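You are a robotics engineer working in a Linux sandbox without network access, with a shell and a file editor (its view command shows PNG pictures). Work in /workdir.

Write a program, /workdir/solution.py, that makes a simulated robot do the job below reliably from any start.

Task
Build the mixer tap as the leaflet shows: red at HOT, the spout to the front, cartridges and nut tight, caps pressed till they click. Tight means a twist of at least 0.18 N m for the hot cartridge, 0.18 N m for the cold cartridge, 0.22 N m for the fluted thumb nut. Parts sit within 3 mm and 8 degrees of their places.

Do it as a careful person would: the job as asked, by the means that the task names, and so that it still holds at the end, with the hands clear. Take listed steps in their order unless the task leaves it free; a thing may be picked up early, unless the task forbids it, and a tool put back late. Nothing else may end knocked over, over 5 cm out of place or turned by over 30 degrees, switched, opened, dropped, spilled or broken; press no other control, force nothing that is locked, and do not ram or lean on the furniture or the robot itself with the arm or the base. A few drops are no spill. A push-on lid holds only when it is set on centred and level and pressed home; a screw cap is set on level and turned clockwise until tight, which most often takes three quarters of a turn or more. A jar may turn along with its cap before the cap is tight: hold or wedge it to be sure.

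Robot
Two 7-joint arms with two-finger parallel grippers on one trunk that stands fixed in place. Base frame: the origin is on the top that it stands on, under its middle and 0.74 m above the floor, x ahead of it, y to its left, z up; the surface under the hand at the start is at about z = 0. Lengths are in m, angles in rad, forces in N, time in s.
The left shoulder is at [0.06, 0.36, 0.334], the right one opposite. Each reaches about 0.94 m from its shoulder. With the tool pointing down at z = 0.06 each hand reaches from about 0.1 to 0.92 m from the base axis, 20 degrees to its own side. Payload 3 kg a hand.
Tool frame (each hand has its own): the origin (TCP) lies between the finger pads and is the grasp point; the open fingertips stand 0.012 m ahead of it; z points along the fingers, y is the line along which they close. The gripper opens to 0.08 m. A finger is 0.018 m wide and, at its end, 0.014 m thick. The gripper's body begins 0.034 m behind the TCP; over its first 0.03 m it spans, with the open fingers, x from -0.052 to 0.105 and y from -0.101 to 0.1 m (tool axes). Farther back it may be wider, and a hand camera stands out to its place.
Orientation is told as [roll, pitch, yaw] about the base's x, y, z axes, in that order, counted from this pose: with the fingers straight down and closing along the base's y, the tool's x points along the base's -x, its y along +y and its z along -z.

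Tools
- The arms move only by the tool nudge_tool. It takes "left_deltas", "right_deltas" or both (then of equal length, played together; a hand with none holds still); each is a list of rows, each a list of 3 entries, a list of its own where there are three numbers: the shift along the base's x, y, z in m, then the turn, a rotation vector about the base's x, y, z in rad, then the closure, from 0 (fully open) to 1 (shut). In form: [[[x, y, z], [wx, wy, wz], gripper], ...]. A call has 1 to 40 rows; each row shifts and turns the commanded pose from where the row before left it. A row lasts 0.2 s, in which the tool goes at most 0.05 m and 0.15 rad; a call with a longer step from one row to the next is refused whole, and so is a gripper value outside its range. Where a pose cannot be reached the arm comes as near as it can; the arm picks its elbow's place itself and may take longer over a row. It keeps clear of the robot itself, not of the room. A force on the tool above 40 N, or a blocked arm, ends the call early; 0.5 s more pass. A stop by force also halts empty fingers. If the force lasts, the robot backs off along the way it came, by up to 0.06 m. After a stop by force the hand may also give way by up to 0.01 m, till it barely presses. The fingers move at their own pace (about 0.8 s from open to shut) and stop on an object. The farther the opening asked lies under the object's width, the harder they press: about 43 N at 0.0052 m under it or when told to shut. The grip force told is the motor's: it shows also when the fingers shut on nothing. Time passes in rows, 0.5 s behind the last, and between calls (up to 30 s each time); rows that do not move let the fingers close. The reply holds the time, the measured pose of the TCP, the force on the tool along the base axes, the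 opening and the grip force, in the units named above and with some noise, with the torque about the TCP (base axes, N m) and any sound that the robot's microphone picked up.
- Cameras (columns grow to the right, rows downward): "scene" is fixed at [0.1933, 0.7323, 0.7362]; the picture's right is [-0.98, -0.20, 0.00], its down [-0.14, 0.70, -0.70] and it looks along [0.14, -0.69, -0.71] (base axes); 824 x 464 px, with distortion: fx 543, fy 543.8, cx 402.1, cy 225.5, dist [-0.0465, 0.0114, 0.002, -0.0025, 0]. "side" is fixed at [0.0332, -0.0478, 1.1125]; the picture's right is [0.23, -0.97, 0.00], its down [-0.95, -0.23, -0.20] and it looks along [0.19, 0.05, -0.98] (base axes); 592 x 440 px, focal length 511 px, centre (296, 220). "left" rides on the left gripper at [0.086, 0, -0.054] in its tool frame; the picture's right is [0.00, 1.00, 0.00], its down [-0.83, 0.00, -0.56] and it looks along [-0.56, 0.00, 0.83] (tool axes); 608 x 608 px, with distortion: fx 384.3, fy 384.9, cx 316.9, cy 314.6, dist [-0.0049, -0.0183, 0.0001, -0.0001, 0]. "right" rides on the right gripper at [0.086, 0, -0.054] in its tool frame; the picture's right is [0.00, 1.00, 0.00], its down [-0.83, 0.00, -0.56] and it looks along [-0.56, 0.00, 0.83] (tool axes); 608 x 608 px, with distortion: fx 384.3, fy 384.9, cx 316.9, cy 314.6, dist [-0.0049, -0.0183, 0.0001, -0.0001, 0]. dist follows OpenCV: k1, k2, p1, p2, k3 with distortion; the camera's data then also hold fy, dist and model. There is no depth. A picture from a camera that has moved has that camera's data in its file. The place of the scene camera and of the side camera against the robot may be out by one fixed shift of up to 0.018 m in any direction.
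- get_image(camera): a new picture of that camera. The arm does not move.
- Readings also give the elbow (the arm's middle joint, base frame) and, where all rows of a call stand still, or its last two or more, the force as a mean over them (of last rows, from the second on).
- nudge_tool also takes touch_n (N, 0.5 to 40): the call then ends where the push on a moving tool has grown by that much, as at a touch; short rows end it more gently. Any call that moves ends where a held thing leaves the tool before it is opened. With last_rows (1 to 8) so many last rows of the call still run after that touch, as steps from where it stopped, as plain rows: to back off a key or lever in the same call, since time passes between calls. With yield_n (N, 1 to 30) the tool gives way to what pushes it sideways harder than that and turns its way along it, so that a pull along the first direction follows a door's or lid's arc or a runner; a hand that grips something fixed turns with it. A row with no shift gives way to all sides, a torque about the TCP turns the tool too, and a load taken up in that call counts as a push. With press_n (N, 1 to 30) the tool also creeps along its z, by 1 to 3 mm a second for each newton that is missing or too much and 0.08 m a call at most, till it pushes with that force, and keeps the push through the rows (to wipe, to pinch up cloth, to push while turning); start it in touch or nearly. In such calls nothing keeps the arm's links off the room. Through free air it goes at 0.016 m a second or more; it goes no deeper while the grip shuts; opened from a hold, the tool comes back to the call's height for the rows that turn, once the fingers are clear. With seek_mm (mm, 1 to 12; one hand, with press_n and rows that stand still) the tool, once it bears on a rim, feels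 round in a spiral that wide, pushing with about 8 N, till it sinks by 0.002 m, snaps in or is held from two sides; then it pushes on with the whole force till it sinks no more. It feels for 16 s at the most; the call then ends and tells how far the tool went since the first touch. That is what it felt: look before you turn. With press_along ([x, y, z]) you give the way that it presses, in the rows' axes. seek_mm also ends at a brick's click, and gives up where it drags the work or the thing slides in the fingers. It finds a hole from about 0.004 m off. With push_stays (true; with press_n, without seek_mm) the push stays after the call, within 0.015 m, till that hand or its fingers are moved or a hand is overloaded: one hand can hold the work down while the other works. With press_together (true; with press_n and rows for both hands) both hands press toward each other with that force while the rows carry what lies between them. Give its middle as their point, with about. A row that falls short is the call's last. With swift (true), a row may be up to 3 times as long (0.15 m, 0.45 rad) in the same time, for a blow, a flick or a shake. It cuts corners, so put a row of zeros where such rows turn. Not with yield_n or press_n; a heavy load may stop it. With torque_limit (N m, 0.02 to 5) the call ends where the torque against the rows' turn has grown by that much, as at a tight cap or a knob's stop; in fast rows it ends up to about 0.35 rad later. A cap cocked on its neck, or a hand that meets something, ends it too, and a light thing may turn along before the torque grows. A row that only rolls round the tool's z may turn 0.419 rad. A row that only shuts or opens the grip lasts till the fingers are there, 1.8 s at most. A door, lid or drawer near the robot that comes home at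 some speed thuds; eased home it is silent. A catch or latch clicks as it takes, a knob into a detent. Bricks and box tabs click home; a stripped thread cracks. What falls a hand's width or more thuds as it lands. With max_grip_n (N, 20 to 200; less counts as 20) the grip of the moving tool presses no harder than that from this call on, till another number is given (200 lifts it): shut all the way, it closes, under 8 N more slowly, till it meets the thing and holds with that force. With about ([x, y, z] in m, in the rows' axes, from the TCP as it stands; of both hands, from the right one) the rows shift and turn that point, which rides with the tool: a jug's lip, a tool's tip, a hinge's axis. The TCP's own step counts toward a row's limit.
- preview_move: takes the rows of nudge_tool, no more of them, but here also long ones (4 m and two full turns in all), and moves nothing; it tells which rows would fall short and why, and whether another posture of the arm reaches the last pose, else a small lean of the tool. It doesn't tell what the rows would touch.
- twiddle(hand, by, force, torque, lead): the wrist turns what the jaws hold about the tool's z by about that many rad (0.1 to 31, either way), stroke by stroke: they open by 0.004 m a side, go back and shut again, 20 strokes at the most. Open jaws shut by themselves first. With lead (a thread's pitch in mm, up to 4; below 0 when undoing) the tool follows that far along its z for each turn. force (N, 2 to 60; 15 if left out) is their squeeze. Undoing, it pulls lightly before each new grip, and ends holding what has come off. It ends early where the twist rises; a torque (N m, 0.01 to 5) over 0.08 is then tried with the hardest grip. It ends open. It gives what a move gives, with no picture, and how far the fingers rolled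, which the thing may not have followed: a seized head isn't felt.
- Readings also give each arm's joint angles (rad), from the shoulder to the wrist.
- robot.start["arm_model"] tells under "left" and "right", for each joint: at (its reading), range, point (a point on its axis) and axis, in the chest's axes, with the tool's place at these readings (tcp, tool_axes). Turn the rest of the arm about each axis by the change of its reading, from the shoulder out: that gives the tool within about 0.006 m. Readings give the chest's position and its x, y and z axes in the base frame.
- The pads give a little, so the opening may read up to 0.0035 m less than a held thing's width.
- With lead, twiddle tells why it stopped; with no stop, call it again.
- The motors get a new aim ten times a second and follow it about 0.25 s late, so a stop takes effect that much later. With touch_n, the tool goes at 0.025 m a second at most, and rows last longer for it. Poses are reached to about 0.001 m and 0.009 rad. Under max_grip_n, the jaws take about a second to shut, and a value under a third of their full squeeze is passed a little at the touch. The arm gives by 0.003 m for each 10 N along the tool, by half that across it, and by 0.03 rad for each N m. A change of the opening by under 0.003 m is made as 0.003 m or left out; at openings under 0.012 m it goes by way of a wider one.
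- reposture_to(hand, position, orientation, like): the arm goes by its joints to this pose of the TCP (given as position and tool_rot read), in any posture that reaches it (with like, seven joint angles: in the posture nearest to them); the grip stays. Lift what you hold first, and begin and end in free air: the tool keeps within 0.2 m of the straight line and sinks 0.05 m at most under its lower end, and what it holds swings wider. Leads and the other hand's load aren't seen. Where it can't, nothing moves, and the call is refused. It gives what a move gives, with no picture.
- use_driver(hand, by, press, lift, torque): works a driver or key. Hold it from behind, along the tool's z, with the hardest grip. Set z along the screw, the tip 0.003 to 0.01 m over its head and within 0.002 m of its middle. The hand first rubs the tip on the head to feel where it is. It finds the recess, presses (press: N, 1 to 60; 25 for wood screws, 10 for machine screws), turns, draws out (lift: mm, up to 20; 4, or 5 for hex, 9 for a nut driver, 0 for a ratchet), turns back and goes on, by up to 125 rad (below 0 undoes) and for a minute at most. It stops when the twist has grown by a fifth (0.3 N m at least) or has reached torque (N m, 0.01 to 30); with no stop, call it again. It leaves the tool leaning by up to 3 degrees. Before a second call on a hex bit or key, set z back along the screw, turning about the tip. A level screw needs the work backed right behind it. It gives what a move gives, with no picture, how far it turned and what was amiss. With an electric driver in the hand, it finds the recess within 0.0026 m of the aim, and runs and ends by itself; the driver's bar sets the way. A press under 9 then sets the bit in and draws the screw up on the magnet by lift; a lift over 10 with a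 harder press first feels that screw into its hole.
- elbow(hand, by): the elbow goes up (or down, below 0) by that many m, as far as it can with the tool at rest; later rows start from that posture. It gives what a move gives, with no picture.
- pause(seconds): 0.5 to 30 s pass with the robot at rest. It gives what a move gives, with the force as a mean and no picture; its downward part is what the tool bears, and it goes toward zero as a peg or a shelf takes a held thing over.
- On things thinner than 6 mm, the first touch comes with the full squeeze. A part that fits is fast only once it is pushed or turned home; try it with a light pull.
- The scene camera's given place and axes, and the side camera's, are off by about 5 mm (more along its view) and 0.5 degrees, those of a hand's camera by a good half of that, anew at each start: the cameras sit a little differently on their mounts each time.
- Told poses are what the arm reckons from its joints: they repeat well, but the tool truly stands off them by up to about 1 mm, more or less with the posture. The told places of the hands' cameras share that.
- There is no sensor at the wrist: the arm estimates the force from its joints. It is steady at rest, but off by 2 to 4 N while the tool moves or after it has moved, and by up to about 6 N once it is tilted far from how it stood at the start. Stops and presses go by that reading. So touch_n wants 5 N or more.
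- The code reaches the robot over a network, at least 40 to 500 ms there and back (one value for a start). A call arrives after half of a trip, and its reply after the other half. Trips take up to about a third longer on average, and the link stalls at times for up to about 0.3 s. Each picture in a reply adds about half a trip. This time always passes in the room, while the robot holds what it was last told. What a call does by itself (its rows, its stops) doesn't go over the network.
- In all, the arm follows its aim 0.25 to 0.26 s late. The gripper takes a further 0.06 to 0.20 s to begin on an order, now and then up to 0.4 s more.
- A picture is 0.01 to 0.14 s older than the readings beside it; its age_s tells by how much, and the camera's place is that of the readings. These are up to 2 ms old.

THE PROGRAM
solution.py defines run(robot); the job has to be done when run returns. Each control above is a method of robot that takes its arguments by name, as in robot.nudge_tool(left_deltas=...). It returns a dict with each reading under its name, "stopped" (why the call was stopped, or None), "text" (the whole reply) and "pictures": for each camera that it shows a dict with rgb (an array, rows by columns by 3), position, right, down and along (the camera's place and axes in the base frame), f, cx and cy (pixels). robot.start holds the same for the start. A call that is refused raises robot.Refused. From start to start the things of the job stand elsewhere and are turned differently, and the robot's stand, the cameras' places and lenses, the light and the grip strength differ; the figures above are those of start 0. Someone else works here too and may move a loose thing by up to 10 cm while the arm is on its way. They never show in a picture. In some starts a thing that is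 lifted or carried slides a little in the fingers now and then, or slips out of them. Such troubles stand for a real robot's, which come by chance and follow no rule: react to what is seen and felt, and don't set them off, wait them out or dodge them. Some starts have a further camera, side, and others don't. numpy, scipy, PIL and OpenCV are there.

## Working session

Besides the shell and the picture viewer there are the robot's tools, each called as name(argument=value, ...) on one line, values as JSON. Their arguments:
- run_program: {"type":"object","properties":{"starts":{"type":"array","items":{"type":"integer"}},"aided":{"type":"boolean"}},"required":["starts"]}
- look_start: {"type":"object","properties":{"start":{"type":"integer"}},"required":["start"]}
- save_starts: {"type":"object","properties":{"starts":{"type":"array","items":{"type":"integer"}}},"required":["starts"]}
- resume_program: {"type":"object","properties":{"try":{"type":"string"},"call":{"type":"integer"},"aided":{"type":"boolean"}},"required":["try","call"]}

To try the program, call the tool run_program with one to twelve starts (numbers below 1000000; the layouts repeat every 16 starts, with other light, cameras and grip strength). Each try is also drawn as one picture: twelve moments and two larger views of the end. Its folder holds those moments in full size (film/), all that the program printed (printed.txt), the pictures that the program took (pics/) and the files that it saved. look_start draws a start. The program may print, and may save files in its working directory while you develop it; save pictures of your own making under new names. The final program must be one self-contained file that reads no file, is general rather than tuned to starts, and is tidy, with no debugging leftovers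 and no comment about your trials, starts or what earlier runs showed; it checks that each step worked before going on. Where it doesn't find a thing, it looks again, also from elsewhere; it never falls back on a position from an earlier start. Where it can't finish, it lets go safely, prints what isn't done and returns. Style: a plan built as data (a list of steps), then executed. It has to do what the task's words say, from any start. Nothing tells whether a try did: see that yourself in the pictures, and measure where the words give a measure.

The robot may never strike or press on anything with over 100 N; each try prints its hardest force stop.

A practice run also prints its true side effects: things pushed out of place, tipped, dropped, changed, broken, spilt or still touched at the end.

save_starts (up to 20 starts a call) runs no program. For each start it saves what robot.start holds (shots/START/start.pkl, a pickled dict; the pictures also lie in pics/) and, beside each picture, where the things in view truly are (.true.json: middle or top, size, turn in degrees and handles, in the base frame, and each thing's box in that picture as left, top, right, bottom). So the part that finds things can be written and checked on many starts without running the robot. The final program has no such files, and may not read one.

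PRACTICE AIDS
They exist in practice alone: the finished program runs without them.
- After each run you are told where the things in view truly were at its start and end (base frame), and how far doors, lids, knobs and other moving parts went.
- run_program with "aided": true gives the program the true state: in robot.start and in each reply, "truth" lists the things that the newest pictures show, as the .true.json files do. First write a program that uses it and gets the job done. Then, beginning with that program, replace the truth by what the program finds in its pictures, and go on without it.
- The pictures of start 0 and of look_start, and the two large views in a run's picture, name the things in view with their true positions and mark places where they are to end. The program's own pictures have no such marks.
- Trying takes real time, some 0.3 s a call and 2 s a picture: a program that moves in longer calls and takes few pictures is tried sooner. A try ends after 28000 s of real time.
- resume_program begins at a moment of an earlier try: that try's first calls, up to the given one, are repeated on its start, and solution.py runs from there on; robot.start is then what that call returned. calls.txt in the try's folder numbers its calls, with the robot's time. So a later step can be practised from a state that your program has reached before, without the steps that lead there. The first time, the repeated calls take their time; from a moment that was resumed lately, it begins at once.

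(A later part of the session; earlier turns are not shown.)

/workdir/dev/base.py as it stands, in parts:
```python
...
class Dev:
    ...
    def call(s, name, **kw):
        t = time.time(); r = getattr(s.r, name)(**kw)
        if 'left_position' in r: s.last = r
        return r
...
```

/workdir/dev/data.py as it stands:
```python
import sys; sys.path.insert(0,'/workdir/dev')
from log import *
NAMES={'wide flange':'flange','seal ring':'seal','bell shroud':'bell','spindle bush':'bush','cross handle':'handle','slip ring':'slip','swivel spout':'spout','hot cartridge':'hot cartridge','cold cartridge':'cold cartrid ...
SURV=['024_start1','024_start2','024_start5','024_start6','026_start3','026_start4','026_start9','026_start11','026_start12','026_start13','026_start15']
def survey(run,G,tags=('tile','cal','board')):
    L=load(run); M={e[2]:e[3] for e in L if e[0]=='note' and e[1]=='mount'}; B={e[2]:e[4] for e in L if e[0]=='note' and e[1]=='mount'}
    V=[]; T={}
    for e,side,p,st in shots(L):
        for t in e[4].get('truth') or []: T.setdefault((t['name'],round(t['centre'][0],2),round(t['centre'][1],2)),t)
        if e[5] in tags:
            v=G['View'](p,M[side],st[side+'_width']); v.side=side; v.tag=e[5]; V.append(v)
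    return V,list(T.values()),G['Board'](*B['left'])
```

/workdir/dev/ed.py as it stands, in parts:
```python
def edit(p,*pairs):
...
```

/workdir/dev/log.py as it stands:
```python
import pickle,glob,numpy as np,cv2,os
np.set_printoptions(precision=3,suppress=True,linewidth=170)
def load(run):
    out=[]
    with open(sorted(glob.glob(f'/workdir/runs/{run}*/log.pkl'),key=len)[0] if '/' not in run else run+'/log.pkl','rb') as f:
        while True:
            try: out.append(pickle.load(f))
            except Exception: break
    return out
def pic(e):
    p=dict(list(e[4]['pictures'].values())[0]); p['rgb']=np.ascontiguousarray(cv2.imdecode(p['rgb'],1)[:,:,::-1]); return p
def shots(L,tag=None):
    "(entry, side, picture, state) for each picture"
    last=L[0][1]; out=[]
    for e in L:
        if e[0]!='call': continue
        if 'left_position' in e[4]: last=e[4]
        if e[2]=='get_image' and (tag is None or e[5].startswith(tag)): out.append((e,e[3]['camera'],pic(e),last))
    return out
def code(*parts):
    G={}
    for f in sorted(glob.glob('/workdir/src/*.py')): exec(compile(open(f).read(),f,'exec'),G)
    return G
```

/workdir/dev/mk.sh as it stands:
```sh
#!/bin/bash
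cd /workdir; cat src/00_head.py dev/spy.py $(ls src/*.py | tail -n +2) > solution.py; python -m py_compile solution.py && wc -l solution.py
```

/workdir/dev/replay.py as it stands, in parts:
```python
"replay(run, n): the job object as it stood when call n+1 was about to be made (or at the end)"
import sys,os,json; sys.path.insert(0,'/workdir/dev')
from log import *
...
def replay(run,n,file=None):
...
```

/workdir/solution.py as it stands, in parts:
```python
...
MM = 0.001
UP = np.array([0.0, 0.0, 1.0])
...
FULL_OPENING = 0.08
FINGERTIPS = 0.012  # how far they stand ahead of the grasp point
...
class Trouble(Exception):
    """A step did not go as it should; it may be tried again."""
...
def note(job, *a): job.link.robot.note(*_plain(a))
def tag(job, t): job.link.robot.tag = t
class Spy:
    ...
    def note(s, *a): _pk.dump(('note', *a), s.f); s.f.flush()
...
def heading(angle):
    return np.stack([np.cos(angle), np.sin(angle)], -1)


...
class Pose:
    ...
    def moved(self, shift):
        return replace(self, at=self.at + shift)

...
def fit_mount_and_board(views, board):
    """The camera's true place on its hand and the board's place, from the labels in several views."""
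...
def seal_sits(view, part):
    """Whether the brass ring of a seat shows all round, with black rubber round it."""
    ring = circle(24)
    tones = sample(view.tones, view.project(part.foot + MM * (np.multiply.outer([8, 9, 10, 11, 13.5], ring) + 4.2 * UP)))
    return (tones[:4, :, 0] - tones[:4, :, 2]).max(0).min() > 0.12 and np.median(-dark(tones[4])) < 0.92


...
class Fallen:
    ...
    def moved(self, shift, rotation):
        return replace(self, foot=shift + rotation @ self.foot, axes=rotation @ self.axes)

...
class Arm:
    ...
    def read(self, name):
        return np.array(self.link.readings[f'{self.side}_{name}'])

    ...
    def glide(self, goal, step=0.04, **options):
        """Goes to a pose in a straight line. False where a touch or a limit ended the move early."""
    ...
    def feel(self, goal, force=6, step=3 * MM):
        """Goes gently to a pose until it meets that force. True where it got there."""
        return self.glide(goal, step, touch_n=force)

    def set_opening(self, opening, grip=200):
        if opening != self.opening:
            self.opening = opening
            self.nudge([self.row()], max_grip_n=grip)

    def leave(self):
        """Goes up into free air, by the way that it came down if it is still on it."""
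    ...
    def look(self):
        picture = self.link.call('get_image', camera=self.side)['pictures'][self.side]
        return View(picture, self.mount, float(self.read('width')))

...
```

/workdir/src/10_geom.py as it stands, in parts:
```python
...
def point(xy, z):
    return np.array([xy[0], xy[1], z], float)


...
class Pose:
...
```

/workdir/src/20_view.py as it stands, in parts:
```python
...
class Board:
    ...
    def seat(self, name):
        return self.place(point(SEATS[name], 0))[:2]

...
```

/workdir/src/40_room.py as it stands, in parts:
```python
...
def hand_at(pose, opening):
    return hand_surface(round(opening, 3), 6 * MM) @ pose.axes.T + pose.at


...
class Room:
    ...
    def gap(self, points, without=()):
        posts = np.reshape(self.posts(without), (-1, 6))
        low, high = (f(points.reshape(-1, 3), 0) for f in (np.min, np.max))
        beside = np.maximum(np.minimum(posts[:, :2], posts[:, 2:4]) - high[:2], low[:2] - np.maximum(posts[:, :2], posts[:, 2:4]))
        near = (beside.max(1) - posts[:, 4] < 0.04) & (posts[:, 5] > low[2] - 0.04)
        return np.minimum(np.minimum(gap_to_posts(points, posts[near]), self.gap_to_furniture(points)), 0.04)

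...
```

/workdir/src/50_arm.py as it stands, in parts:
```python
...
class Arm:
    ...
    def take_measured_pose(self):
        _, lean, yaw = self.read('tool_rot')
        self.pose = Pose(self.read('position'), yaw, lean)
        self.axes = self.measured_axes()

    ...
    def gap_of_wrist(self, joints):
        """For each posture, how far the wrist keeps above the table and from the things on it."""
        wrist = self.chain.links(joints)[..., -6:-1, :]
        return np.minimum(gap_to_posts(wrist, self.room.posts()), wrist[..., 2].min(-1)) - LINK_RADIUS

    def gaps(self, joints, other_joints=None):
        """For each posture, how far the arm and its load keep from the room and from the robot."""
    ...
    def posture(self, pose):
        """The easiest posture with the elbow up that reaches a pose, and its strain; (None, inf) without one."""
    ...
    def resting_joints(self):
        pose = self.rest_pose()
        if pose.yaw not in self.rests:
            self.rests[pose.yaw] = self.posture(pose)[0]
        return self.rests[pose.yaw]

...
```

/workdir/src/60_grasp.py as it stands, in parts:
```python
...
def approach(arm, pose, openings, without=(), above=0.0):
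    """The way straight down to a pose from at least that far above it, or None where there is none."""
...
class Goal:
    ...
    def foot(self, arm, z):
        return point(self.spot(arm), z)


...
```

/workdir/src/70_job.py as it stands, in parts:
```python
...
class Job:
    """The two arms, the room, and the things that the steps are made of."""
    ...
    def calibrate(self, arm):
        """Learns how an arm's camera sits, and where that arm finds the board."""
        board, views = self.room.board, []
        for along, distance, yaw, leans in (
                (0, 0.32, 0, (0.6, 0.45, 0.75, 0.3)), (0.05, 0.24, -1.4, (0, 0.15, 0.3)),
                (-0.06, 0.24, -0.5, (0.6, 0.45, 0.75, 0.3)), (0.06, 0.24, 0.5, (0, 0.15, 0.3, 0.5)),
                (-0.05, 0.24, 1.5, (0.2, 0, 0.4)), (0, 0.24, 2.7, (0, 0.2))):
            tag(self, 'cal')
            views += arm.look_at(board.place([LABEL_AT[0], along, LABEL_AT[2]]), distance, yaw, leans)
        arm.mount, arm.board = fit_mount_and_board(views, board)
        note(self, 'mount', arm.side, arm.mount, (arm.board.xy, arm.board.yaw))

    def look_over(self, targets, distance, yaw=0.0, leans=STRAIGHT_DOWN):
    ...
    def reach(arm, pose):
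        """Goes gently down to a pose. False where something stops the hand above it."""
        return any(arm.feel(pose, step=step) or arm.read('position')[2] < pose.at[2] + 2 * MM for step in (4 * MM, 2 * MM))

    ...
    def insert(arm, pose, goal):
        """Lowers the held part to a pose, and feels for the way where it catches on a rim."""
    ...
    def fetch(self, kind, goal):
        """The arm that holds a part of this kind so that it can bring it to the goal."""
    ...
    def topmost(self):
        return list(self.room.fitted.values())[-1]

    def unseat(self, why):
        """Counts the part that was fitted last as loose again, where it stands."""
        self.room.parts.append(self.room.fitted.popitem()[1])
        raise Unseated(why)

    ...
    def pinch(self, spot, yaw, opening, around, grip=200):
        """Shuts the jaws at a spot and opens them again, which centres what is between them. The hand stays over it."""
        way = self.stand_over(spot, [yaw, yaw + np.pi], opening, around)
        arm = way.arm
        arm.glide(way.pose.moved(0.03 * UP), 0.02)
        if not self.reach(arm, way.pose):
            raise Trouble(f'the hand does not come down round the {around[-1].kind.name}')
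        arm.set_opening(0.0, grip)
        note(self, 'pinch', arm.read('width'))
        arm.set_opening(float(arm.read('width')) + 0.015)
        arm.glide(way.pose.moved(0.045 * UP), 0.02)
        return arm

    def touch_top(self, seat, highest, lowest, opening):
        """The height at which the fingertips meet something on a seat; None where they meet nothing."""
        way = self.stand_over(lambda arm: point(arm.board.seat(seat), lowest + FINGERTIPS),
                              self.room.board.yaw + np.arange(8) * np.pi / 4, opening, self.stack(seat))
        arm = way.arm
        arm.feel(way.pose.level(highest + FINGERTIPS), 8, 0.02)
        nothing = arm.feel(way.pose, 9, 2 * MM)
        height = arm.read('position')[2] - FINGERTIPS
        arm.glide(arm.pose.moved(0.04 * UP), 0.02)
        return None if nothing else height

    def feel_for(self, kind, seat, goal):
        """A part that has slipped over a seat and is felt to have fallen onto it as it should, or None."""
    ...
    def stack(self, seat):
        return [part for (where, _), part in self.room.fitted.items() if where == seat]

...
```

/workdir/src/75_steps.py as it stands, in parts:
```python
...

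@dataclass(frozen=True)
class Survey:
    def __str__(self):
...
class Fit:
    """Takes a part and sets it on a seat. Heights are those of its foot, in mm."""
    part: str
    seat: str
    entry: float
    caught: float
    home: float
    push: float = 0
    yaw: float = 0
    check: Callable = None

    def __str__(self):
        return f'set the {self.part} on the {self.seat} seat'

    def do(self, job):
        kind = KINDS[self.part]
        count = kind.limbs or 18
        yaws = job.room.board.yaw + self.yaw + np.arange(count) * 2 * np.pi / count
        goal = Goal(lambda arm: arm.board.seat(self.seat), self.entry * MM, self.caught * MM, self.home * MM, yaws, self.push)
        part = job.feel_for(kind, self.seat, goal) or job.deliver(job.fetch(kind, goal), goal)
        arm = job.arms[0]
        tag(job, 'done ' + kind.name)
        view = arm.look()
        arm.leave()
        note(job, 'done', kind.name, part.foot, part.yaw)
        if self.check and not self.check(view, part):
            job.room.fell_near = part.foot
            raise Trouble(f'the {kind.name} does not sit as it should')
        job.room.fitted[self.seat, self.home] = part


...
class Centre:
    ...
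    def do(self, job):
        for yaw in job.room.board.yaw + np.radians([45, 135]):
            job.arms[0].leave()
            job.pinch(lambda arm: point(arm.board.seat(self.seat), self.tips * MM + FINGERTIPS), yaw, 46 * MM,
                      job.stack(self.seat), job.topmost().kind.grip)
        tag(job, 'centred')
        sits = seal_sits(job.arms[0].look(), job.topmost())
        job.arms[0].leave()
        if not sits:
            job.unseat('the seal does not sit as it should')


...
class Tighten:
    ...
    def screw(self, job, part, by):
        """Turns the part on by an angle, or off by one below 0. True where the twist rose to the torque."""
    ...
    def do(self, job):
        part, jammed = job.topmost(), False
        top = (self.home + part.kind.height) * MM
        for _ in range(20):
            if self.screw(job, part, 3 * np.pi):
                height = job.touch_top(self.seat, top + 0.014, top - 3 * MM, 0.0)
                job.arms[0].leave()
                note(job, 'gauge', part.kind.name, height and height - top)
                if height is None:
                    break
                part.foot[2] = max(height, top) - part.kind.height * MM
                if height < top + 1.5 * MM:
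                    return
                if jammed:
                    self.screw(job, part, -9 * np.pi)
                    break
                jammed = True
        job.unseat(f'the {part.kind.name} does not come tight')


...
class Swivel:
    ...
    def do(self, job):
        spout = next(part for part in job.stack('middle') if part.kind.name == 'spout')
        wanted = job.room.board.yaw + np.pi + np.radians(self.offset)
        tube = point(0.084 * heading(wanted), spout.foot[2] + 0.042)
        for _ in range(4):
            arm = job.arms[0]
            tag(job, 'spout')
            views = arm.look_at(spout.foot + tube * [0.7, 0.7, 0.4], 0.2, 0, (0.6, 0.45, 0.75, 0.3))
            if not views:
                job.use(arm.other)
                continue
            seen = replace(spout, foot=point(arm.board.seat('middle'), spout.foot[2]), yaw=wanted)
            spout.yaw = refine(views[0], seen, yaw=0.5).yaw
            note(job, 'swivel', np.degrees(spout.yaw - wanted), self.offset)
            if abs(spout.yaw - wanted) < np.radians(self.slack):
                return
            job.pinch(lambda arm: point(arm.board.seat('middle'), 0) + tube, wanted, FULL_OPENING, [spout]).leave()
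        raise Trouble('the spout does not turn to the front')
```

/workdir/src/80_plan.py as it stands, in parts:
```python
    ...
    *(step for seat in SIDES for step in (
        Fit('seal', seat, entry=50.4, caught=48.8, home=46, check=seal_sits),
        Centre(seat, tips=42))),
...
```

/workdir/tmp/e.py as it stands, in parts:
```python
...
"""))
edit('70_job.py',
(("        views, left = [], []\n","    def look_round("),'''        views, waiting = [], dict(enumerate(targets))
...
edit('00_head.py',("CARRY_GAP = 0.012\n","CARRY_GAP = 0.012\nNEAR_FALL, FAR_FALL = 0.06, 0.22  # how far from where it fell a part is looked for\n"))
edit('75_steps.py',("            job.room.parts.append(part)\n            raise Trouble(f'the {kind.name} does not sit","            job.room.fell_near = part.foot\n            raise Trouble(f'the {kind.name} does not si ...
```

```bash
cd /workdir; cat > tmp/t6.py <<'E'
import sys; sys.path.insert(0,'/workdir/dev')
from replay import *
job,G=replay('037_start0',47); globals().update(G)
L=load('037_start0')
job.link.readings=[e for e in L if e[0]=='call' and 'left_position' in e[4]][-3][4]
for a in job.arms: a.take_measured_pose(); a.hold=None; print(a.side,a.board)
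for arm in job.arms:
  for yaw in np.radians([45,225,135,315]):
    pose=Pose(point(arm.board.seat('hot'),.054),yaw)
    j,s=arm.posture(pose)
    print(arm.side,np.degrees(yaw),job.room.gap(hand_at(pose,.046)),s, None if j is None else (arm.gaps(j,arm.other.resting_joints()),arm.gap_of_wrist(j)), approach(arm,pose,[.046]) is not None)
print([(p.kind.name,p.foot.round(3)) for p in job.room.parts])
E
OMP_NUM_THREADS=1 timeout 500 python tmp/t6.py
```

```text
right Board(xy=array([ 0.369, -0.03 ]), yaw=np.float64(0.0027701862762432635))
left Board(xy=array([ 0.369, -0.031]), yaw=np.float64(-0.001907713780390295))
right 45.0 -0.0009922154852688297 0.011694991670781363 ((np.float64(0.006409147299492941), np.float64(0.12035273972497415)), np.float64(0.1028715410678041)) False
right 225.0 -0.0009922154852688263 0.0064606649089269386 ((np.float64(0.006408857188698009), np.float64(0.12211714091920187)), np.float64(0.10282201204225658)) False
right 135.0 0.0031739419654476346 0.032179375306222724 ((np.float64(0.010174111988833709), np.float64(0.12454982461600936)), np.float64(0.1028445059960032)) True
right 315.0 0.0031739419654476346 0.04449025708072328 ((np.float64(0.01017412890713697), np.float64(0.12288485716442715)), np.float64(0.1028492862346373)) True
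left 45.0 0.0003037550496396927 0.00739443808058482 ((np.float64(0.007714733581179918), np.float64(0.14946205039641516)), np.float64(0.10224355044889621)) False
left 225.0 0.00030375504963969617 0.009956473092082918 ((np.float64(0.00771452836900538), np.float64(0.1508728918643558)), np.float64(0.10226436535758807)) False
left 135.0 0.0035943607530416477 0.015037885581179689 ((np.float64(0.010581872179309025), np.float64(0.14885882367989514)), np.float64(0.10225008421995221)) True
left 315.0 0.0035943607530416477 0.032309378458988514 ((np.float64(0.0105816932999846), np.float64(0.14746794158864654)), np.float64(0.10225770870348455)) True
[]
```

```bash
cd /workdir; sed -n '/^def spot_board/,/^def fit_mount/p' src/20_view.py;  sed -n '/^def fit_mount/,$p' src/20_view.py; grep -n "room.board\b" src/*.py | wc -l;  grep -n "room.board =" runs/030_start*/solution.py | head -2; grep -n "def calibrate" -A14 runs/030_start1/solution.py 2>/dev/null
```

```text
def spot_board(view, near):
    """The board by its red and its blue label, or None."""
    area = Area(near, 0.45, 1.5 * MM)
    tones, _ = area.lay_out(view, LABEL_AT[2])
    reds, blues = (cv2.blur(np.clip(tint(tones), 0, None), (7, 7)) for tint in (red, blue))
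    along = LABEL_AT[1] + np.linspace(-0.75, 0.75, 9)[:, None] * LABEL_HALF[1]
    best, board = 0.06, None
    for _, hot in area.peaks(cv2.blur(reds, (17, 17)), 0.03, 10):
        for _, cold in area.peaks(cv2.blur(blues, (17, 17)), 0.03, 6):
            if abs(norm(hot - cold) - 2 * LABEL_AT[1]) < 0.025:
                way, middle = (hot - cold) / norm(hot - cold), (hot + cold) / 2
                score = min(np.sort(area.value_at(reds, middle + along * way))[2] / 2,
                            np.sort(area.value_at(blues, middle - along * way))[2])
                if score > best:
                    yaw = bearing(way) - np.pi / 2
                    best, board = score, Board(middle - LABEL_AT[0] * heading(yaw), yaw)
    return board


def label_outline(side):
    """Points along the edges of a label, and the outward direction at each."""
    points, outward = [], []
    for across, count in ((0, 14), (1, 6)):
        for sign in (-1, 1):
            edge = np.zeros((count, 3))
            edge[:, across] = sign
            outward.append(edge.copy())
            edge[:, 1 - across] = np.linspace(-0.8, 0.8, count)
            points.append(edge * [*LABEL_HALF, 0] + np.multiply(LABEL_AT, [1, side, 1]))
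    return np.vstack(points), np.vstack(outward)


def label_edges(view, board, side, window):
    """Where a label's edges show near their expected place: points, pixels and edge normals."""
    points, outward = label_outline(side)
    pixels = view.project(board.place(points))
    ahead = view.project(board.place(points + 0.1 * MM * np.cross(UP, outward))) - pixels
    normals = ahead[:, ::-1] * [-1, 1] / (norm(ahead, axis=1)[:, None] + 1e-9)
    normals *= np.sign(np.sum(normals * (view.project(board.place(points + MM * outward)) - pixels), 1))[:, None]
    steps = span(window + 1, 0.25)
    tones = sample(view.tones, pixels[:, None] + normals[:, None] * steps[:, None])
    tint = tones[..., 0] - tones[..., 1] if side > 0 else tones[..., 2] - tones[..., 0]
    fall = tint[:, :-8] - tint[:, 8:]
    near_peak = abs(np.arange(fall.shape[1]) - fall.argmax(1)[:, None]) < 8
    weights = np.clip(fall - 0.6 * fall.max(1)[:, None], 0, None) * near_peak
    offsets = weights @ steps[4:-4] / (weights.sum(1) + 1e-9)
    good = (fall.max(1) > 0.07) & (abs(offsets) < window - 0.3) & view.sees(board.place(points))
    good &= good.mean() > 0.6
    return points[good], (pixels + normals * offsets[:, None])[good], normals[good]


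def fit_mount_and_board(views, board):
def fit_mount_and_board(views, board):
    """The camera's true place on its hand and the board's place, from the labels in several views."""
    usual = np.array([5 * MM] * 3 + [0.006] * 3)
    state = np.r_[np.zeros(6), board.xy, board.yaw]

    def misfit(trial):
        misses = [trial[:6] / usual]
        for view, points, pixels, normals in edges:
            view.remount(trial[:6])
            misses.append(np.sum((view.project(Board(trial[6:8], trial[8]).place(points)) - pixels) * normals, 1))
        return np.concatenate(misses)

    for window in (14, 14, 10, 6, 4, 2.5, 2):
        for view in views:
            view.remount(state[:6])
        edges = [(view, *label_edges(view, Board(state[6:8], state[8]), side, window))
                 for view in views for side in (1, -1)]
        fit = least_squares(misfit, state, loss='soft_l1', f_scale=max(0.3, window / 8), x_scale=MM)
        state = fit.x
    if len(fit.fun) < 200 or np.median(abs(fit.fun)) > 0.5:
        raise Trouble('the labels on the board do not show clearly')
    for view in views:
        view.remount(state[:6])
    return state[:6], Board(state[6:8], state[8])


11
```

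```bash
cd /workdir; python - <<'E'
import sys; sys.path.insert(0,'dev')
from ed import edit
edit('70_job.py',("""        arm.mount, arm.board = fit_mount_and_board(views, board)
""","""        arm.mount, arm.board = fit_mount_and_board(views, board)
        self.room.board = arm.board
"""),
("""        nothing = arm.feel(way.pose, 9, 2 * MM)
""","""        arm.feel(way.pose.moved(-2 * MM * UP), 9, 2 * MM)
"""),
("return None if nothing else height","return height if height > lowest else None"),
("""        \"\"\"Shuts the jaws at a spot and opens them again, which centres what is between them. The hand stays over it.\"\"\"""",
"""        \"\"\"Shuts and opens the jaws at a spot, which centres what is between them. False where they don't come down.\"\"\""""),
(("""        if not self.reach(arm, way.pose):
            raise Trouble(f'the hand does not come down round the {around""","""    def touch_top"""),
"""        down = self.reach(arm, way.pose)
        if down:
            arm.set_opening(0.0, grip)
            note(self, 'pinch', arm.read('width'))
            arm.set_opening(float(arm.read('width')) + 0.015)
        arm.glide(way.pose.moved(0.045 * UP), 0.02)
        return down

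"""))
edit('75_steps.py',("    check: Callable = None\n",""),
(("""        part = job.feel_for(kind, self.seat, goal) or""","""@dataclass(frozen=True)
class Centre"""),"""        job.room.fitted[self.seat, self.home] = job.feel_for(kind, self.seat, goal) or job.deliver(job.fetch(kind, goal), goal)
        tag(job, 'done ' + kind.name); job.arms[0].look()
        job.arms[0].leave()


"""),
(("""        for yaw in job.room.board.yaw + np.radians([45, 135]):""","""        if not sits:"""),
"""        seal = job.topmost()
        for yaw in job.room.board.yaw + np.radians([45, 135]):
            job.arms[0].leave()
            job.pinch(lambda arm: point(arm.board.seat(self.seat), self.tips * MM + FINGERTIPS), yaw, 46 * MM,
                      job.stack(self.seat), seal.kind.grip)
        tag(job, 'centred')
        sits = seal_sits(job.arms[0].look(), seal)
        job.arms[0].leave()
"""),
(("""        part, jammed = job.topmost(), False""","""        job.unseat(f'the {part.kind.name} does not come tight')"""),
"""        part, jams = job.topmost(), 0
        top = (self.home + part.kind.height) * MM
        for _ in range(20):
            if jams < 2 and self.screw(job, part, 3 * np.pi):
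                height = job.touch_top(self.seat, top + 0.014, top - 3 * MM, 0.0)
                job.arms[0].leave()
                note(job, 'gauge', part.kind.name, height and height - top)
                part.foot[2] = (height or top) - part.kind.height * MM
                if height and height < top + 1.8 * MM:
                    return
                jams += 1
        self.screw(job, part, -9.5 * np.pi)
"""),
("""            job.pinch(lambda arm: point(arm.board.seat('middle'), 0) + tube, wanted, FULL_OPENING, [spout]).leave()
""","""            job.pinch(lambda arm: point(arm.board.seat('middle'), 0) + tube, wanted, FULL_OPENING, [spout])
            job.arms[0].leave()
"""))
edit('80_plan.py',(", check=seal_sits",""))
E
bash dev/mk.sh; cat > dev/offseal.py <<'E'


_deliver = Job.deliver
_rng = np.random.default_rng(); _seen = set()
def deliver(self, arm, goal):
    if arm.hold.kind.name == 'seal' and goal.entry > 0.04 and len(self.room.fitted) not in _seen:
        _seen.add(len(self.room.fitted))
        off, spot = 0.0027 * heading(_rng.uniform(0, 6.28)), goal.spot
        part = _deliver(self, arm, replace(goal, spot=lambda a: spot(a) + off, home=0.0514, caught=0.056))
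        part.foot = goal.foot(arm, goal.home)
        return part
    return _deliver(self, arm, goal)
Job.deliver = deliver
E
cat dev/offseal.py >> solution.py; echo "del PLAN[11:]" >> solution.py
```

```text
2384 solution.py
```

run_program(starts=[0,3,7,9,13], aided=true)

```text
start 0: the program ran to its end; ended at 1075 s after 457 calls; force stops 0; side effects: none; picture: runs/038_start0/film.png
truly, at the start (base frame, m): wide flange middle [0.416, 0.374, 0.005], turned -162.0 degrees; seal ring middle [0.239, 0.346, 0.027], turned -62.0 degrees; bell shroud middle [0.419, 0.202, 0.022], turned -146.0 degrees; spindle bush middle [0.091, 0.0, 0.006], turned 59.0 degrees; cross handle middle [0.122, 0.138, 0.007], turned 32.0 degrees; slip ring middle [0.289, 0.251, 0.027], turned -62.0 degrees; wide flange middle [0.325, -0.433, 0.005], turned 21.0 degrees; seal ring middle [0.17, -0.241, 0.027], turned -76.0 degrees; bell shroud middle [0.27, -0.125, 0.022], turned -177.0 degrees; spindle bush middle [0.291, -0.217, 0.006], turned -59.0 degrees; cross handle middle [0.456, 0.099, 0.007], turned -169.0 degrees; slip ring middle [0.196, -0.346, 0.027], turned -76.0 degrees; swivel spout middle [0.258, 0.068, 0.023], turned -168.0 degrees; hot cartridge middle [0.264, 0.299, 0.034], turned -62.0 degrees; index cap middle [0.46, 0.308, 0.006], turned -88.0 degrees; cold cartridge middle [0.183, -0.293, 0.034], turned -76.0 degrees
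truly, at the end (base frame, m): wide flange middle [0.37, 0.048, 0.029], turned -152.0 degrees; seal ring middle [0.37, 0.048, 0.049], turned -86.0 degrees; bell shroud middle [0.419, 0.202, 0.022], turned -146.0 degrees; spindle bush middle [0.091, 0.0, 0.006], turned 59.0 degrees; cross handle middle [0.122, 0.138, 0.007], turned 32.0 degrees; slip ring middle [0.289, 0.251, 0.027], turned -62.0 degrees; wide flange middle [0.369, -0.108, 0.029], turned 82.0 degrees; seal ring middle [0.37, -0.108, 0.049], turned -143.0 degrees; bell shroud middle [0.27, -0.125, 0.022], turned -177.0 degrees; spindle bush middle [0.291, -0.217, 0.006], turned -59.0 degrees; cross handle middle [0.456, 0.099, 0.007], turned -169.0 degrees; slip ring middle [0.196, -0.346, 0.027], turned -76.0 degrees; swivel spout middle [0.258, 0.068, 0.023], turned -168.0 degrees; hot cartridge middle [0.37, 0.048, 0.069], turned 4.0 degrees; index cap middle [0.46, 0.308, 0.006], turned -88.0 degrees; cold cartridge middle [0.37, -0.108, 0.069], turned -157.0 degrees
While trying to set the flange on the hot seat: the flange slipped out of the left hand.
While trying to set the flange on the hot seat: the flange is not where it was.
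The tap is built.
real 710 cpu 99

start 3: the program ran to its end; ended at 978 s after 419 calls; force stops 0; side effects: none; picture: runs/038_start3/film.png
truly, at the start (base frame, m): wide flange middle [0.185, 0.187, 0.005], turned 76.0 degrees; seal ring middle [0.313, 0.402, 0.027], turned -110.0 degrees; bell shroud middle [0.388, 0.514, 0.022], turned -179.0 degrees; spindle bush middle [0.476, 0.382, 0.006], turned -124.0 degrees; cross handle middle [0.071, 0.174, 0.007], turned -68.0 degrees; slip ring middle [0.276, 0.301, 0.027], turned -110.0 degrees; wide flange middle [0.496, -0.331, 0.005], turned -117.0 degrees; seal ring middle [0.144, -0.079, 0.027], turned -106.0 degrees; bell shroud middle [0.487, -0.15, 0.022], turned -134.0 degrees; spindle bush middle [0.17, 0.012, 0.006], turned 124.0 degrees; cross handle middle [0.241, -0.387, 0.007], turned 109.0 degrees; slip ring middle [0.114, -0.183, 0.027], turned -106.0 degrees; swivel spout middle [0.273, 0.155, 0.023], turned -10.0 degrees; hot cartridge middle [0.294, 0.352, 0.034], turned -110.0 degrees; index cap middle [0.537, 0.289, 0.006], turned -66.0 degrees; cold cartridge middle [0.129, -0.131, 0.034], turned -106.0 degrees
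truly, at the end (base frame, m): wide flange middle [0.369, 0.148, 0.029], turned 136.0 degrees; seal ring middle [0.37, -0.008, 0.049], turned -87.0 degrees; bell shroud middle [0.388, 0.514, 0.022], turned -179.0 degrees; spindle bush middle [0.476, 0.382, 0.006], turned -124.0 degrees; cross handle middle [0.071, 0.174, 0.007], turned -68.0 degrees; slip ring middle [0.276, 0.301, 0.027], turned -110.0 degrees; wide flange middle [0.369, -0.008, 0.029], turned -77.0 degrees; seal ring middle [0.37, 0.148, 0.049], turned -163.0 degrees; bell shroud middle [0.487, -0.15, 0.022], turned -134.0 degrees; spindle bush middle [0.17, 0.012, 0.006], turned 124.0 degrees; cross handle middle [0.241, -0.387, 0.007], turned 109.0 degrees; slip ring middle [0.114, -0.183, 0.027], turned -106.0 degrees; swivel spout middle [0.273, 0.155, 0.023], turned -10.0 degrees; hot cartridge middle [0.37, 0.148, 0.069], turned 5.0 degrees; index cap middle [0.537, 0.289, 0.006], turned -66.0 degrees; cold cartridge middle [0.37, -0.008, 0.069], turned -151.0 degrees
While trying to centre the seal on the hot seat: the seal does not sit as it should.
While trying to set the seal on the hot seat: the seal is not where it was.
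The tap is built.
real 657 cpu 90

start 7: the program ran to its end; ended at 899 s after 408 calls; force stops 0; side effects: none; picture: runs/038_start7/film.png
truly, at the start (base frame, m): wide flange middle [0.604, 0.269, 0.005], turned -113.0 degrees; seal ring middle [0.332, 0.317, 0.027], turned -101.0 degrees; bell shroud middle [0.474, 0.06, 0.022], turned 34.0 degrees; spindle bush middle [0.281, 0.388, 0.006], turned 38.0 degrees; cross handle middle [0.472, 0.183, 0.007], turned 170.0 degrees; slip ring middle [0.31, 0.211, 0.027], turned -101.0 degrees; wide flange middle [0.152, -0.026, 0.005], turned 122.0 degrees; seal ring middle [0.334, -0.294, 0.027], turned -83.0 degrees; bell shroud middle [0.459, -0.181, 0.022], turned 135.0 degrees; spindle bush middle [0.213, -0.186, 0.006], turned 87.0 degrees; cross handle middle [0.44, -0.296, 0.007], turned -113.0 degrees; slip ring middle [0.347, -0.401, 0.027], turned -83.0 degrees; swivel spout middle [0.281, -0.001, 0.023], turned -4.0 degrees; hot cartridge middle [0.321, 0.264, 0.034], turned -101.0 degrees; index cap middle [0.41, 0.291, 0.006], turned -101.0 degrees; cold cartridge middle [0.341, -0.348, 0.034], turned -83.0 degrees
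truly, at the end (base frame, m): wide flange middle [0.369, -0.108, 0.029], turned -174.0 degrees; seal ring middle [0.37, 0.048, 0.049], turned 106.0 degrees; bell shroud middle [0.474, 0.06, 0.022], turned 34.0 degrees; spindle bush middle [0.281, 0.388, 0.006], turned 38.0 degrees; cross handle middle [0.472, 0.183, 0.007], turned 170.0 degrees; slip ring middle [0.31, 0.211, 0.027], turned -101.0 degrees; wide flange middle [0.37, 0.048, 0.029], turned 122.0 degrees; seal ring middle [0.37, -0.108, 0.049], turned -80.0 degrees; bell shroud middle [0.459, -0.181, 0.022], turned 135.0 degrees; spindle bush middle [0.213, -0.186, 0.006], turned 87.0 degrees; cross handle middle [0.44, -0.296, 0.007], turned -113.0 degrees; slip ring middle [0.347, -0.401, 0.027], turned -83.0 degrees; swivel spout middle [0.28, 0.001, 0.023], turned -2.0 degrees; hot cartridge middle [0.37, 0.048, 0.069], turned -118.0 degrees; index cap middle [0.41, 0.291, 0.006], turned -101.0 degrees; cold cartridge middle [0.37, -0.108, 0.069], turned -76.0 degrees
While trying to centre the seal on the hot seat: the seal does not sit as it should.
While trying to set the seal on the hot seat: the seal is not where it was.
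The tap is built.
real 602 cpu 78

start 9: the program ran to its end; ended at 588 s after 237 calls; force stops 1, the hardest at 40 N; side effects: none; picture: runs/038_start9/film.png
truly, at the start (base frame, m): wide flange middle [0.38, 0.299, 0.005], turned 111.0 degrees; seal ring middle [0.252, 0.405, 0.027], turned -70.0 degrees; bell shroud middle [0.493, 0.202, 0.022], turned 119.0 degrees; spindle bush middle [0.478, 0.461, 0.006], turned -91.0 degrees; cross handle middle [0.053, 0.215, 0.007], turned -93.0 degrees; slip ring middle [0.289, 0.304, 0.027], turned -70.0 degrees; wide flange middle [0.158, 0.122, 0.005], turned -34.0 degrees; seal ring middle [0.277, -0.206, 0.027], turned -123.0 degrees; bell shroud middle [0.515, -0.243, 0.022], turned 115.0 degrees; spindle bush middle [0.469, -0.18, 0.006], turned 151.0 degrees; cross handle middle [0.489, -0.032, 0.007], turned -111.0 degrees; slip ring middle [0.218, -0.297, 0.027], turned -123.0 degrees; swivel spout middle [0.257, 0.152, 0.023], turned -7.0 degrees; hot cartridge middle [0.271, 0.355, 0.034], turned -70.0 degrees; index cap middle [0.445, 0.304, 0.006], turned -52.0 degrees; cold cartridge middle [0.248, -0.251, 0.034], turned -123.0 degrees
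truly, at the end (base frame, m): wide flange middle [0.369, 0.148, 0.029], turned 111.0 degrees; seal ring middle [0.37, 0.148, 0.049], turned -141.0 degrees; bell shroud middle [0.493, 0.202, 0.022], turned 119.0 degrees; spindle bush middle [0.478, 0.461, 0.006], turned -91.0 degrees; cross handle middle [0.053, 0.215, 0.007], turned -93.0 degrees; slip ring middle [0.289, 0.304, 0.027], turned -70.0 degrees; wide flange middle [0.369, -0.008, 0.029], turned -15.0 degrees; seal ring middle [0.37, -0.008, 0.049], turned -99.0 degrees; bell shroud middle [0.515, -0.243, 0.022], turned 115.0 degrees; spindle bush middle [0.469, -0.18, 0.006], turned 151.0 degrees; cross handle middle [0.489, -0.032, 0.007], turned -111.0 degrees; slip ring middle [0.218, -0.297, 0.027], turned -123.0 degrees; swivel spout middle [0.257, 0.152, 0.023], turned -7.0 degrees; hot cartridge middle [0.37, 0.148, 0.069], turned -56.0 degrees; index cap middle [0.445, 0.304, 0.006], turned -52.0 degrees; cold cartridge middle [0.37, -0.008, 0.069], turned -97.0 degrees
The tap is built.
real 372 cpu 30

start 13: the program ran to its end; ended at 2353 s after 1124 calls; force stops 0; side effects: none; picture: runs/038_start13/film.png
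truly, at the start (base frame, m): wide flange middle [0.52, -0.066, 0.005], turned -106.0 degrees; seal ring middle [0.091, 0.139, 0.027], turned -61.0 degrees; bell shroud middle [0.114, -0.074, 0.022], turned 33.0 degrees; spindle bush middle [0.417, 0.056, 0.006], turned -101.0 degrees; cross handle middle [0.358, 0.128, 0.007], turned -23.0 degrees; slip ring middle [0.143, 0.044, 0.027], turned -61.0 degrees; wide flange middle [0.378, -0.597, 0.005], turned -1.0 degrees; seal ring middle [0.247, -0.35, 0.027], turned -121.0 degrees; bell shroud middle [0.112, -0.159, 0.022], turned 53.0 degrees; spindle bush middle [0.461, -0.126, 0.006], turned 143.0 degrees; cross handle middle [0.526, -0.167, 0.007], turned 168.0 degrees; slip ring middle [0.193, -0.443, 0.027], turned -121.0 degrees; swivel spout middle [0.235, -0.042, 0.023], turned 5.0 degrees; hot cartridge middle [0.117, 0.092, 0.034], turned -61.0 degrees; index cap middle [0.365, 0.059, 0.006], turned -93.0 degrees; cold cartridge middle [0.22, -0.396, 0.034], turned -121.0 degrees
truly, at the end (base frame, m): wide flange middle [0.369, -0.052, 0.029], turned -106.0 degrees; seal ring middle [0.549, 0.292, 0.015], turned -132.0 degrees; bell shroud middle [0.114, -0.074, 0.022], turned 33.0 degrees; spindle bush middle [0.417, 0.056, 0.006], turned -101.0 degrees; cross handle middle [0.358, 0.128, 0.007], turned -23.0 degrees; slip ring middle [0.143, 0.044, 0.027], turned -61.0 degrees; wide flange middle [0.369, -0.208, 0.029], turned 54.0 degrees; seal ring middle [0.37, -0.052, 0.049], turned -103.0 degrees; bell shroud middle [0.112, -0.159, 0.022], turned 53.0 degrees; spindle bush middle [0.461, -0.126, 0.006], turned 143.0 degrees; cross handle middle [0.526, -0.167, 0.007], turned 168.0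 degrees; slip ring middle [0.193, -0.443, 0.027], turned -121.0 degrees; swivel spout middle [0.235, -0.042, 0.023], turned 5.0 degrees; hot cartridge middle [0.117, 0.092, 0.034], turned -61.0 degrees; index cap middle [0.56, 0.2, 0.006], turned 1.0 degrees; cold cartridge middle [0.22, -0.396, 0.034], turned -121.0 degrees
While trying to set the seal on the cold seat: the seal slipped out of the left hand.
While trying to set the seal on the cold seat: the seal slipped out of the left hand.
While trying to set the seal on the cold seat: the jaws did not close on the seal as they should.
While trying to set the seal on the cold seat: no hand can bring the seal to its place.
While trying to set the seal on the cold seat: no hand can bring the seal to its place.
While trying to set the seal on the cold seat: no hand can bring the seal to its place.
While trying to set the seal on the cold seat: no hand can bring the seal to its place.
While trying to set the seal on the cold seat: no hand can bring the seal to its place.
Not done from set the seal on the cold seat
real 1772 cpu 319
```

```bash
cd /workdir; python dev/notes.py 038_start13 | cut -c1-110 | head -70; for s in 0 3 7 9; do echo == $s; python dev/notes.py 038_start$s | cut -c1-110 | grep -v "pinch"| head -24; done
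```

```text
44 plan flange left [519, -66, 14] yaw -1.0 lean 0 
55 in flange 24.4/24.0
60 plan flange right [380, -597, 14] yaw -4.7 lean 0 
72 in flange 24.5/24.0
77 plan seal right [248, -351, 39] yaw 0.3 lean 0.65 
88 in seal 51.0/51.4
99 pinch 0.0292
109 pinch 0.0294
114 plan seal left [93, 140, 39] yaw -0.5 lean 0.35 
123 high seal
127 TROUBLE the seal slipped out of the left hand
142 sift seal 0.92>0.92 [571, 111, 3] t0 | true [571, 111, 3] t180
142 plan seal left [571, 111, 14] yaw -3.3 lean 0 
150 high seal
151 TROUBLE the seal slipped out of the left hand
164 sift seal 0.62>0.61 [365, 59, 8] t4 | true [392, 76, 136] t91
171 sift seal 0.44>0.60 [424, -10, 17] t66 | true [370, -52, 49] t0
194 sift seal 0.53>0.60 [365, 59, 9] t9 | true [391, 76, 134] t90
201 sift seal 0.37>0.63 [439, -495, 9] t3 | true [370, -52, 49] t0
224 sift seal 0.48>0.61 [365, 59, 8] t4 | true [392, 75, 134] t90
231 sift seal 0.38>0.63 [439, -495, 9] t4 | true [370, -52, 49] t0
237 sift seal 0.36>0.60 [425, -9, 15] t66 | true [370, -52, 49] t0
237 plan seal right [365, 59, 14] yaw 2.6 lean 0.0 ASIDE
247 in seal 6.6/6.3
264 sift seal 0.92>0.86 [470, 200, 8] t9 | true [487, 224, 134] t90
264 plan seal left [470, 200, 14] yaw 3.5 lean 0.0 ASIDE
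274 in seal 5.2/4.9
290 sift seal 0.91>0.85 [470, 200, 9] t8 | true [549, 292, 15] t90
290 plan seal left [471, 199, 15] yaw -0.2 lean 0.2 ASIDE
300 in seal 6.1/6.9
316 sift seal 0.92>0.86 [470, 199, 8] t5 | true [549, 292, 15] t90
316 plan seal left [469, 200, 15] yaw 5.4 lean 0.2 ASIDE
324 TROUBLE the jaws did not close on the seal as they should
338 sift seal 0.92>0.85 [551, 204, 8] t6 | true [549, 292, 15] t90
338 plan seal left [551, 204, 14] yaw 5.5 lean 0.0 ASIDE
348 in seal 5.5/5.7
364 sift seal 0.91>0.85 [554, 195, 9] t3 | true [549, 292, 15] t90
364 plan seal left [554, 195, 15] yaw 3.0 lean 0.0 ASIDE
374 in seal 7.0/6.4
390 sift seal 0.91>0.86 [560, 199, 9] t7 | true [549, 292, 15] t90
390 plan seal left [560, 199, 15] yaw 1.0 lean 0.0 ASIDE
400 in seal 5.3/5.5
416 sift seal 0.90>0.86 [561, 200, 8] t6 | true [549, 292, 15] t90
416 plan seal left [561, 200, 14] yaw 0.0 lean 0.0 ASIDE
426 in seal 5.9/5.8
442 sift seal 0.92>0.86 [560, 199, 9] t6 | true [549, 292, 15] t90
442 plan seal left [560, 199, 13] yaw 0.5 lean 0.0 ASIDE
452 in seal 6.5/7.1
468 sift seal 0.92>0.85 [561, 200, 9] t6 | true [549, 292, 15] t90
468 plan seal left [561, 200, 15] yaw 1.1 lean 0.0 ASIDE
478 in seal 6.3/5.8
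494 sift seal 0.92>0.86 [560, 199, 9] t5 | true [549, 292, 15] t90
494 TROUBLE no hand can bring the seal to its place
495 plan seal left [560, 199, 15] yaw 3.6 lean 0.0 ASIDE
505 in seal 6.4/6.1
521 sift seal 0.92>0.85 [561, 198, 9] t4 | true [549, 292, 15] t90
521 plan seal left [561, 198, 13] yaw 2.9 lean 0.0 ASIDE
531 in seal 7.3/7.6
547 sift seal 0.91>0.86 [559, 199, 8] t5 | true [549, 292, 15] t90
547 plan seal left [559, 199, 14] yaw 3.4 lean 0.0 ASIDE
557 in seal 5.7/5.9
573 sift seal 0.92>0.86 [560, 199, 9] t6 | true [549, 292, 15] t90
573 plan seal left [560, 199, 14] yaw 3.7 lean 0.0 ASIDE
583 in seal 6.4/7.2
599 sift seal 0.92>0.85 [560, 199, 9] t5 | true [549, 292, 15] t90
599 plan seal left [560, 199, 15] yaw 4.7 lean 0.0 ASIDE
609 in seal 6.1/6.0
625 sift seal 0.92>0.84 [560, 200, 9] t6 | true [549, 292, 15] t90
625 plan seal left [560, 200, 13] yaw 4.8 lean 0.0 ASIDE
635 in seal 6.5/7.2
== 0
48 plan flange left [417, 372, 14] yaw -2.4 lean 0 
59 TROUBLE the flange slipped out of the left hand
72 sift flange 0.48>0.50 [368, 59, 49] t25 | true [368, 56, 45] t41
79 sift flange 0.45>0.46 [384, -86, 46] t63 | true [368, 56, 45] t41
85 sift flange 0.45>0.36 [378, -119, 41] t126 | true [368, 56, 45] t41
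92 sift flange 0.50>0.47 [410, 25, 33] t64 | true [368, 56, 45] t41
98 sift flange 0.49>0.50 [368, 59, 49] t24 | true [368, 56, 45] t41
104 sift flange 0.42>0.43 [386, 27, 48] t63 | true [368, 56, 45] t41
111 felt flange 0.030199999999999998
113 plan flange right [369, 49, 42] yaw -5.5 lean 0 
118 pre flange [369, 49, 30] [372, 51, 30] face -0.00 | true [367, 52, 45] t41
118 TROUBLE the flange is not where it was
138 sift flange 0.52>0.42 [411, -108, 31] t63 | true [367, 52, 45] t41
144 sift flange 0.47>0.37 [378, -118, 43] t53 | true [367, 52, 45] t41
151 sift flange 0.47>0.62 [367, 52, 44] t40 | true [367, 52, 45] t41
157 sift flange 0.46>0.54 [366, 53, 48] t39 | true [367, 52, 45] t41
163 sift flange 0.41>0.45 [386, 19, 43] t65 | true [367, 52, 45] t41
169 sift flange 0.36>0.40 [343, 80, 26] t30 | true [367, 52, 45] t41
192 sift flange 0.26>0.44 [409, -143, 30] t58 | true [367, 52, 45] t41
198 sift flange 0.26>0.40 [379, -119, 42] t119 | true [367, 52, 45] t41
204 sift flange 0.25>0.39 [358, -120, 41] t61 | true [367, 52, 45] t41
227 sift flange 0.28>0.50 [365, 56, 50] t23 | true [367, 52, 45] t41
234 sift flange 0.27>0.46 [344, -141, 24] t19 | true [367, 52, 45] t41
240 sift flange 0.26>0.42 [354, -96, 52] t46 | true [367, 52, 45] t41
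== 3
45 plan flange right [184, 186, 15] yaw 0.0 lean 0.2 
56 in flange 24.5/24.0
61 plan flange right [495, -330, 14] yaw -3.1 lean 0 
72 in flange 23.7/24.0
77 plan seal left [313, 402, 39] yaw 0.4 lean 0.35 
89 in seal 52.0/51.4
115 TROUBLE the seal does not sit as it should
115 plan seal left [369, 148, 58] yaw -1.0 lean 0 
120 pre seal [369, 148, 46] [366, 153, 46] face -0.08 | true [361, 157, 46] t43
120 TROUBLE the seal is not where it was
138 sift seal 0.65>0.67 [361, 157, 44] t42 | true [361, 157, 46] t43
144 sift seal 0.61>0.51 [426, 106, 14] t66 | true [361, 157, 46] t43
150 sift seal 0.61>0.45 [426, 138, 14] t66 | true [361, 157, 46] t43
156 sift seal 0.66>0.66 [361, 157, 44] t48 | true [361, 157, 46] t43
180 sift seal 0.40>0.67 [361, 157, 45] t43 | true [361, 157, 46] t43
186 sift seal 0.36>0.57 [537, 289, 3] t0 | true [361, 157, 46] t43
192 sift seal 0.33>0.37 [410, 35, 24] t59 | true [361, 157, 46] t43
215 sift seal 0.40>0.57 [318, -177, 9] t5 | true [144, -79, 27] t0
222 sift seal 0.34>0.68 [537, 289, 9] t8 | true [361, 157, 46] t43
228 sift seal 0.30>0.46 [425, 193, 12] t66 | true [361, 157, 46] t43
228 plan seal right [358, 159, 49] yaw 2.5 lean 0.2 ASIDE
240 in seal 2.0/2.1
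256 sift seal 1.13>0.88 [415, -259, 3] t0 | true [414, -259, 3] t0
256 plan seal right [146, -79, 37] yaw -2.9 lean 0 
== 7
45 plan flange right [153, -26, 14] yaw -3.9 lean 0 
56 in flange 24.0/24.0
61 plan flange left [603, 268, 14] yaw -2.9 lean 0 
70 high flange
77 in flange 23.9/24.0
82 plan seal right [331, 317, 37] yaw -4.4 lean 0 
94 in seal 50.6/51.4
120 TROUBLE the seal does not sit as it should
120 plan seal right [369, 48, 58] yaw -4.0 lean 0 
125 pre seal [369, 48, 46] [374, 43, 46] face -0.47 | true [316, 55, 13] t50
125 TROUBLE the seal is not where it was
144 sift seal 0.65>0.75 [317, 55, 12] t53 | true [316, 55, 13] t50
151 sift seal 0.58>0.53 [426, -83, 15] t66 | true [316, 55, 13] t50
158 sift seal 0.50>0.53 [425, 89, 15] t66 | true [316, 55, 13] t50
164 sift seal 0.65>0.73 [317, 55, 12] t54 | true [316, 55, 13] t50
188 sift seal 0.45>0.70 [410, 292, 8] t13 | true [316, 55, 13] t50
194 sift seal 0.33>0.64 [347, 332, 15] t61 | true [316, 55, 13] t50
201 sift seal 0.32>0.50 [354, -282, 22] t66 | true [334, -294, 27] t0
224 sift seal 0.46>0.70 [317, 55, 11] t53 | true [316, 55, 13] t50
224 plan seal left [311, 55, 22] yaw 6.3 lean 0.2 ASIDE
234 in seal 3.1/4.0
250 sift seal 1.04>0.85 [563, 302, 3] t0 | true [561, 301, 3] t0
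250 plan seal left [563, 302, 14] yaw -1.7 lean 0 
255 pre seal [563, 302, 0] [560, 300, 0] face 0.55 | true [561, 301, 3] t0
== 9
45 plan flange right [380, 299, 14] yaw -3.9 lean 0 
56 in flange 23.9/24.0
61 plan flange right [157, 124, 16] yaw -5.8 lean 0.35 
73 in flange 25.0/24.0
78 plan seal left [255, 406, 39] yaw 1.1 lean 0.8 
90 in seal 50.7/51.4
116 plan seal left [278, -206, 37] yaw -1.4 lean 0 
127 in seal 50.8/51.4
153 plan hot cartridge left [269, 355, 35] yaw -0.2 lean 0.65 
164 in hot cartridge 45.6/45.0
194 gauge hot cartridge 0.00010000000000000286
194 plan cold cartridge left [243, -251, 32] yaw -2.1 lean 0 
200 pre cold cartridge [243, -251, 6] [248, -251, 6] face 0.80 | true [248, -251, 34] t0
206 FORCE insert cold cartridge l passed its limit at 40 N (the readings
207 in cold cartridge 46.0/45.0
236 gauge cold cartridge 0.0005000000000000004
```

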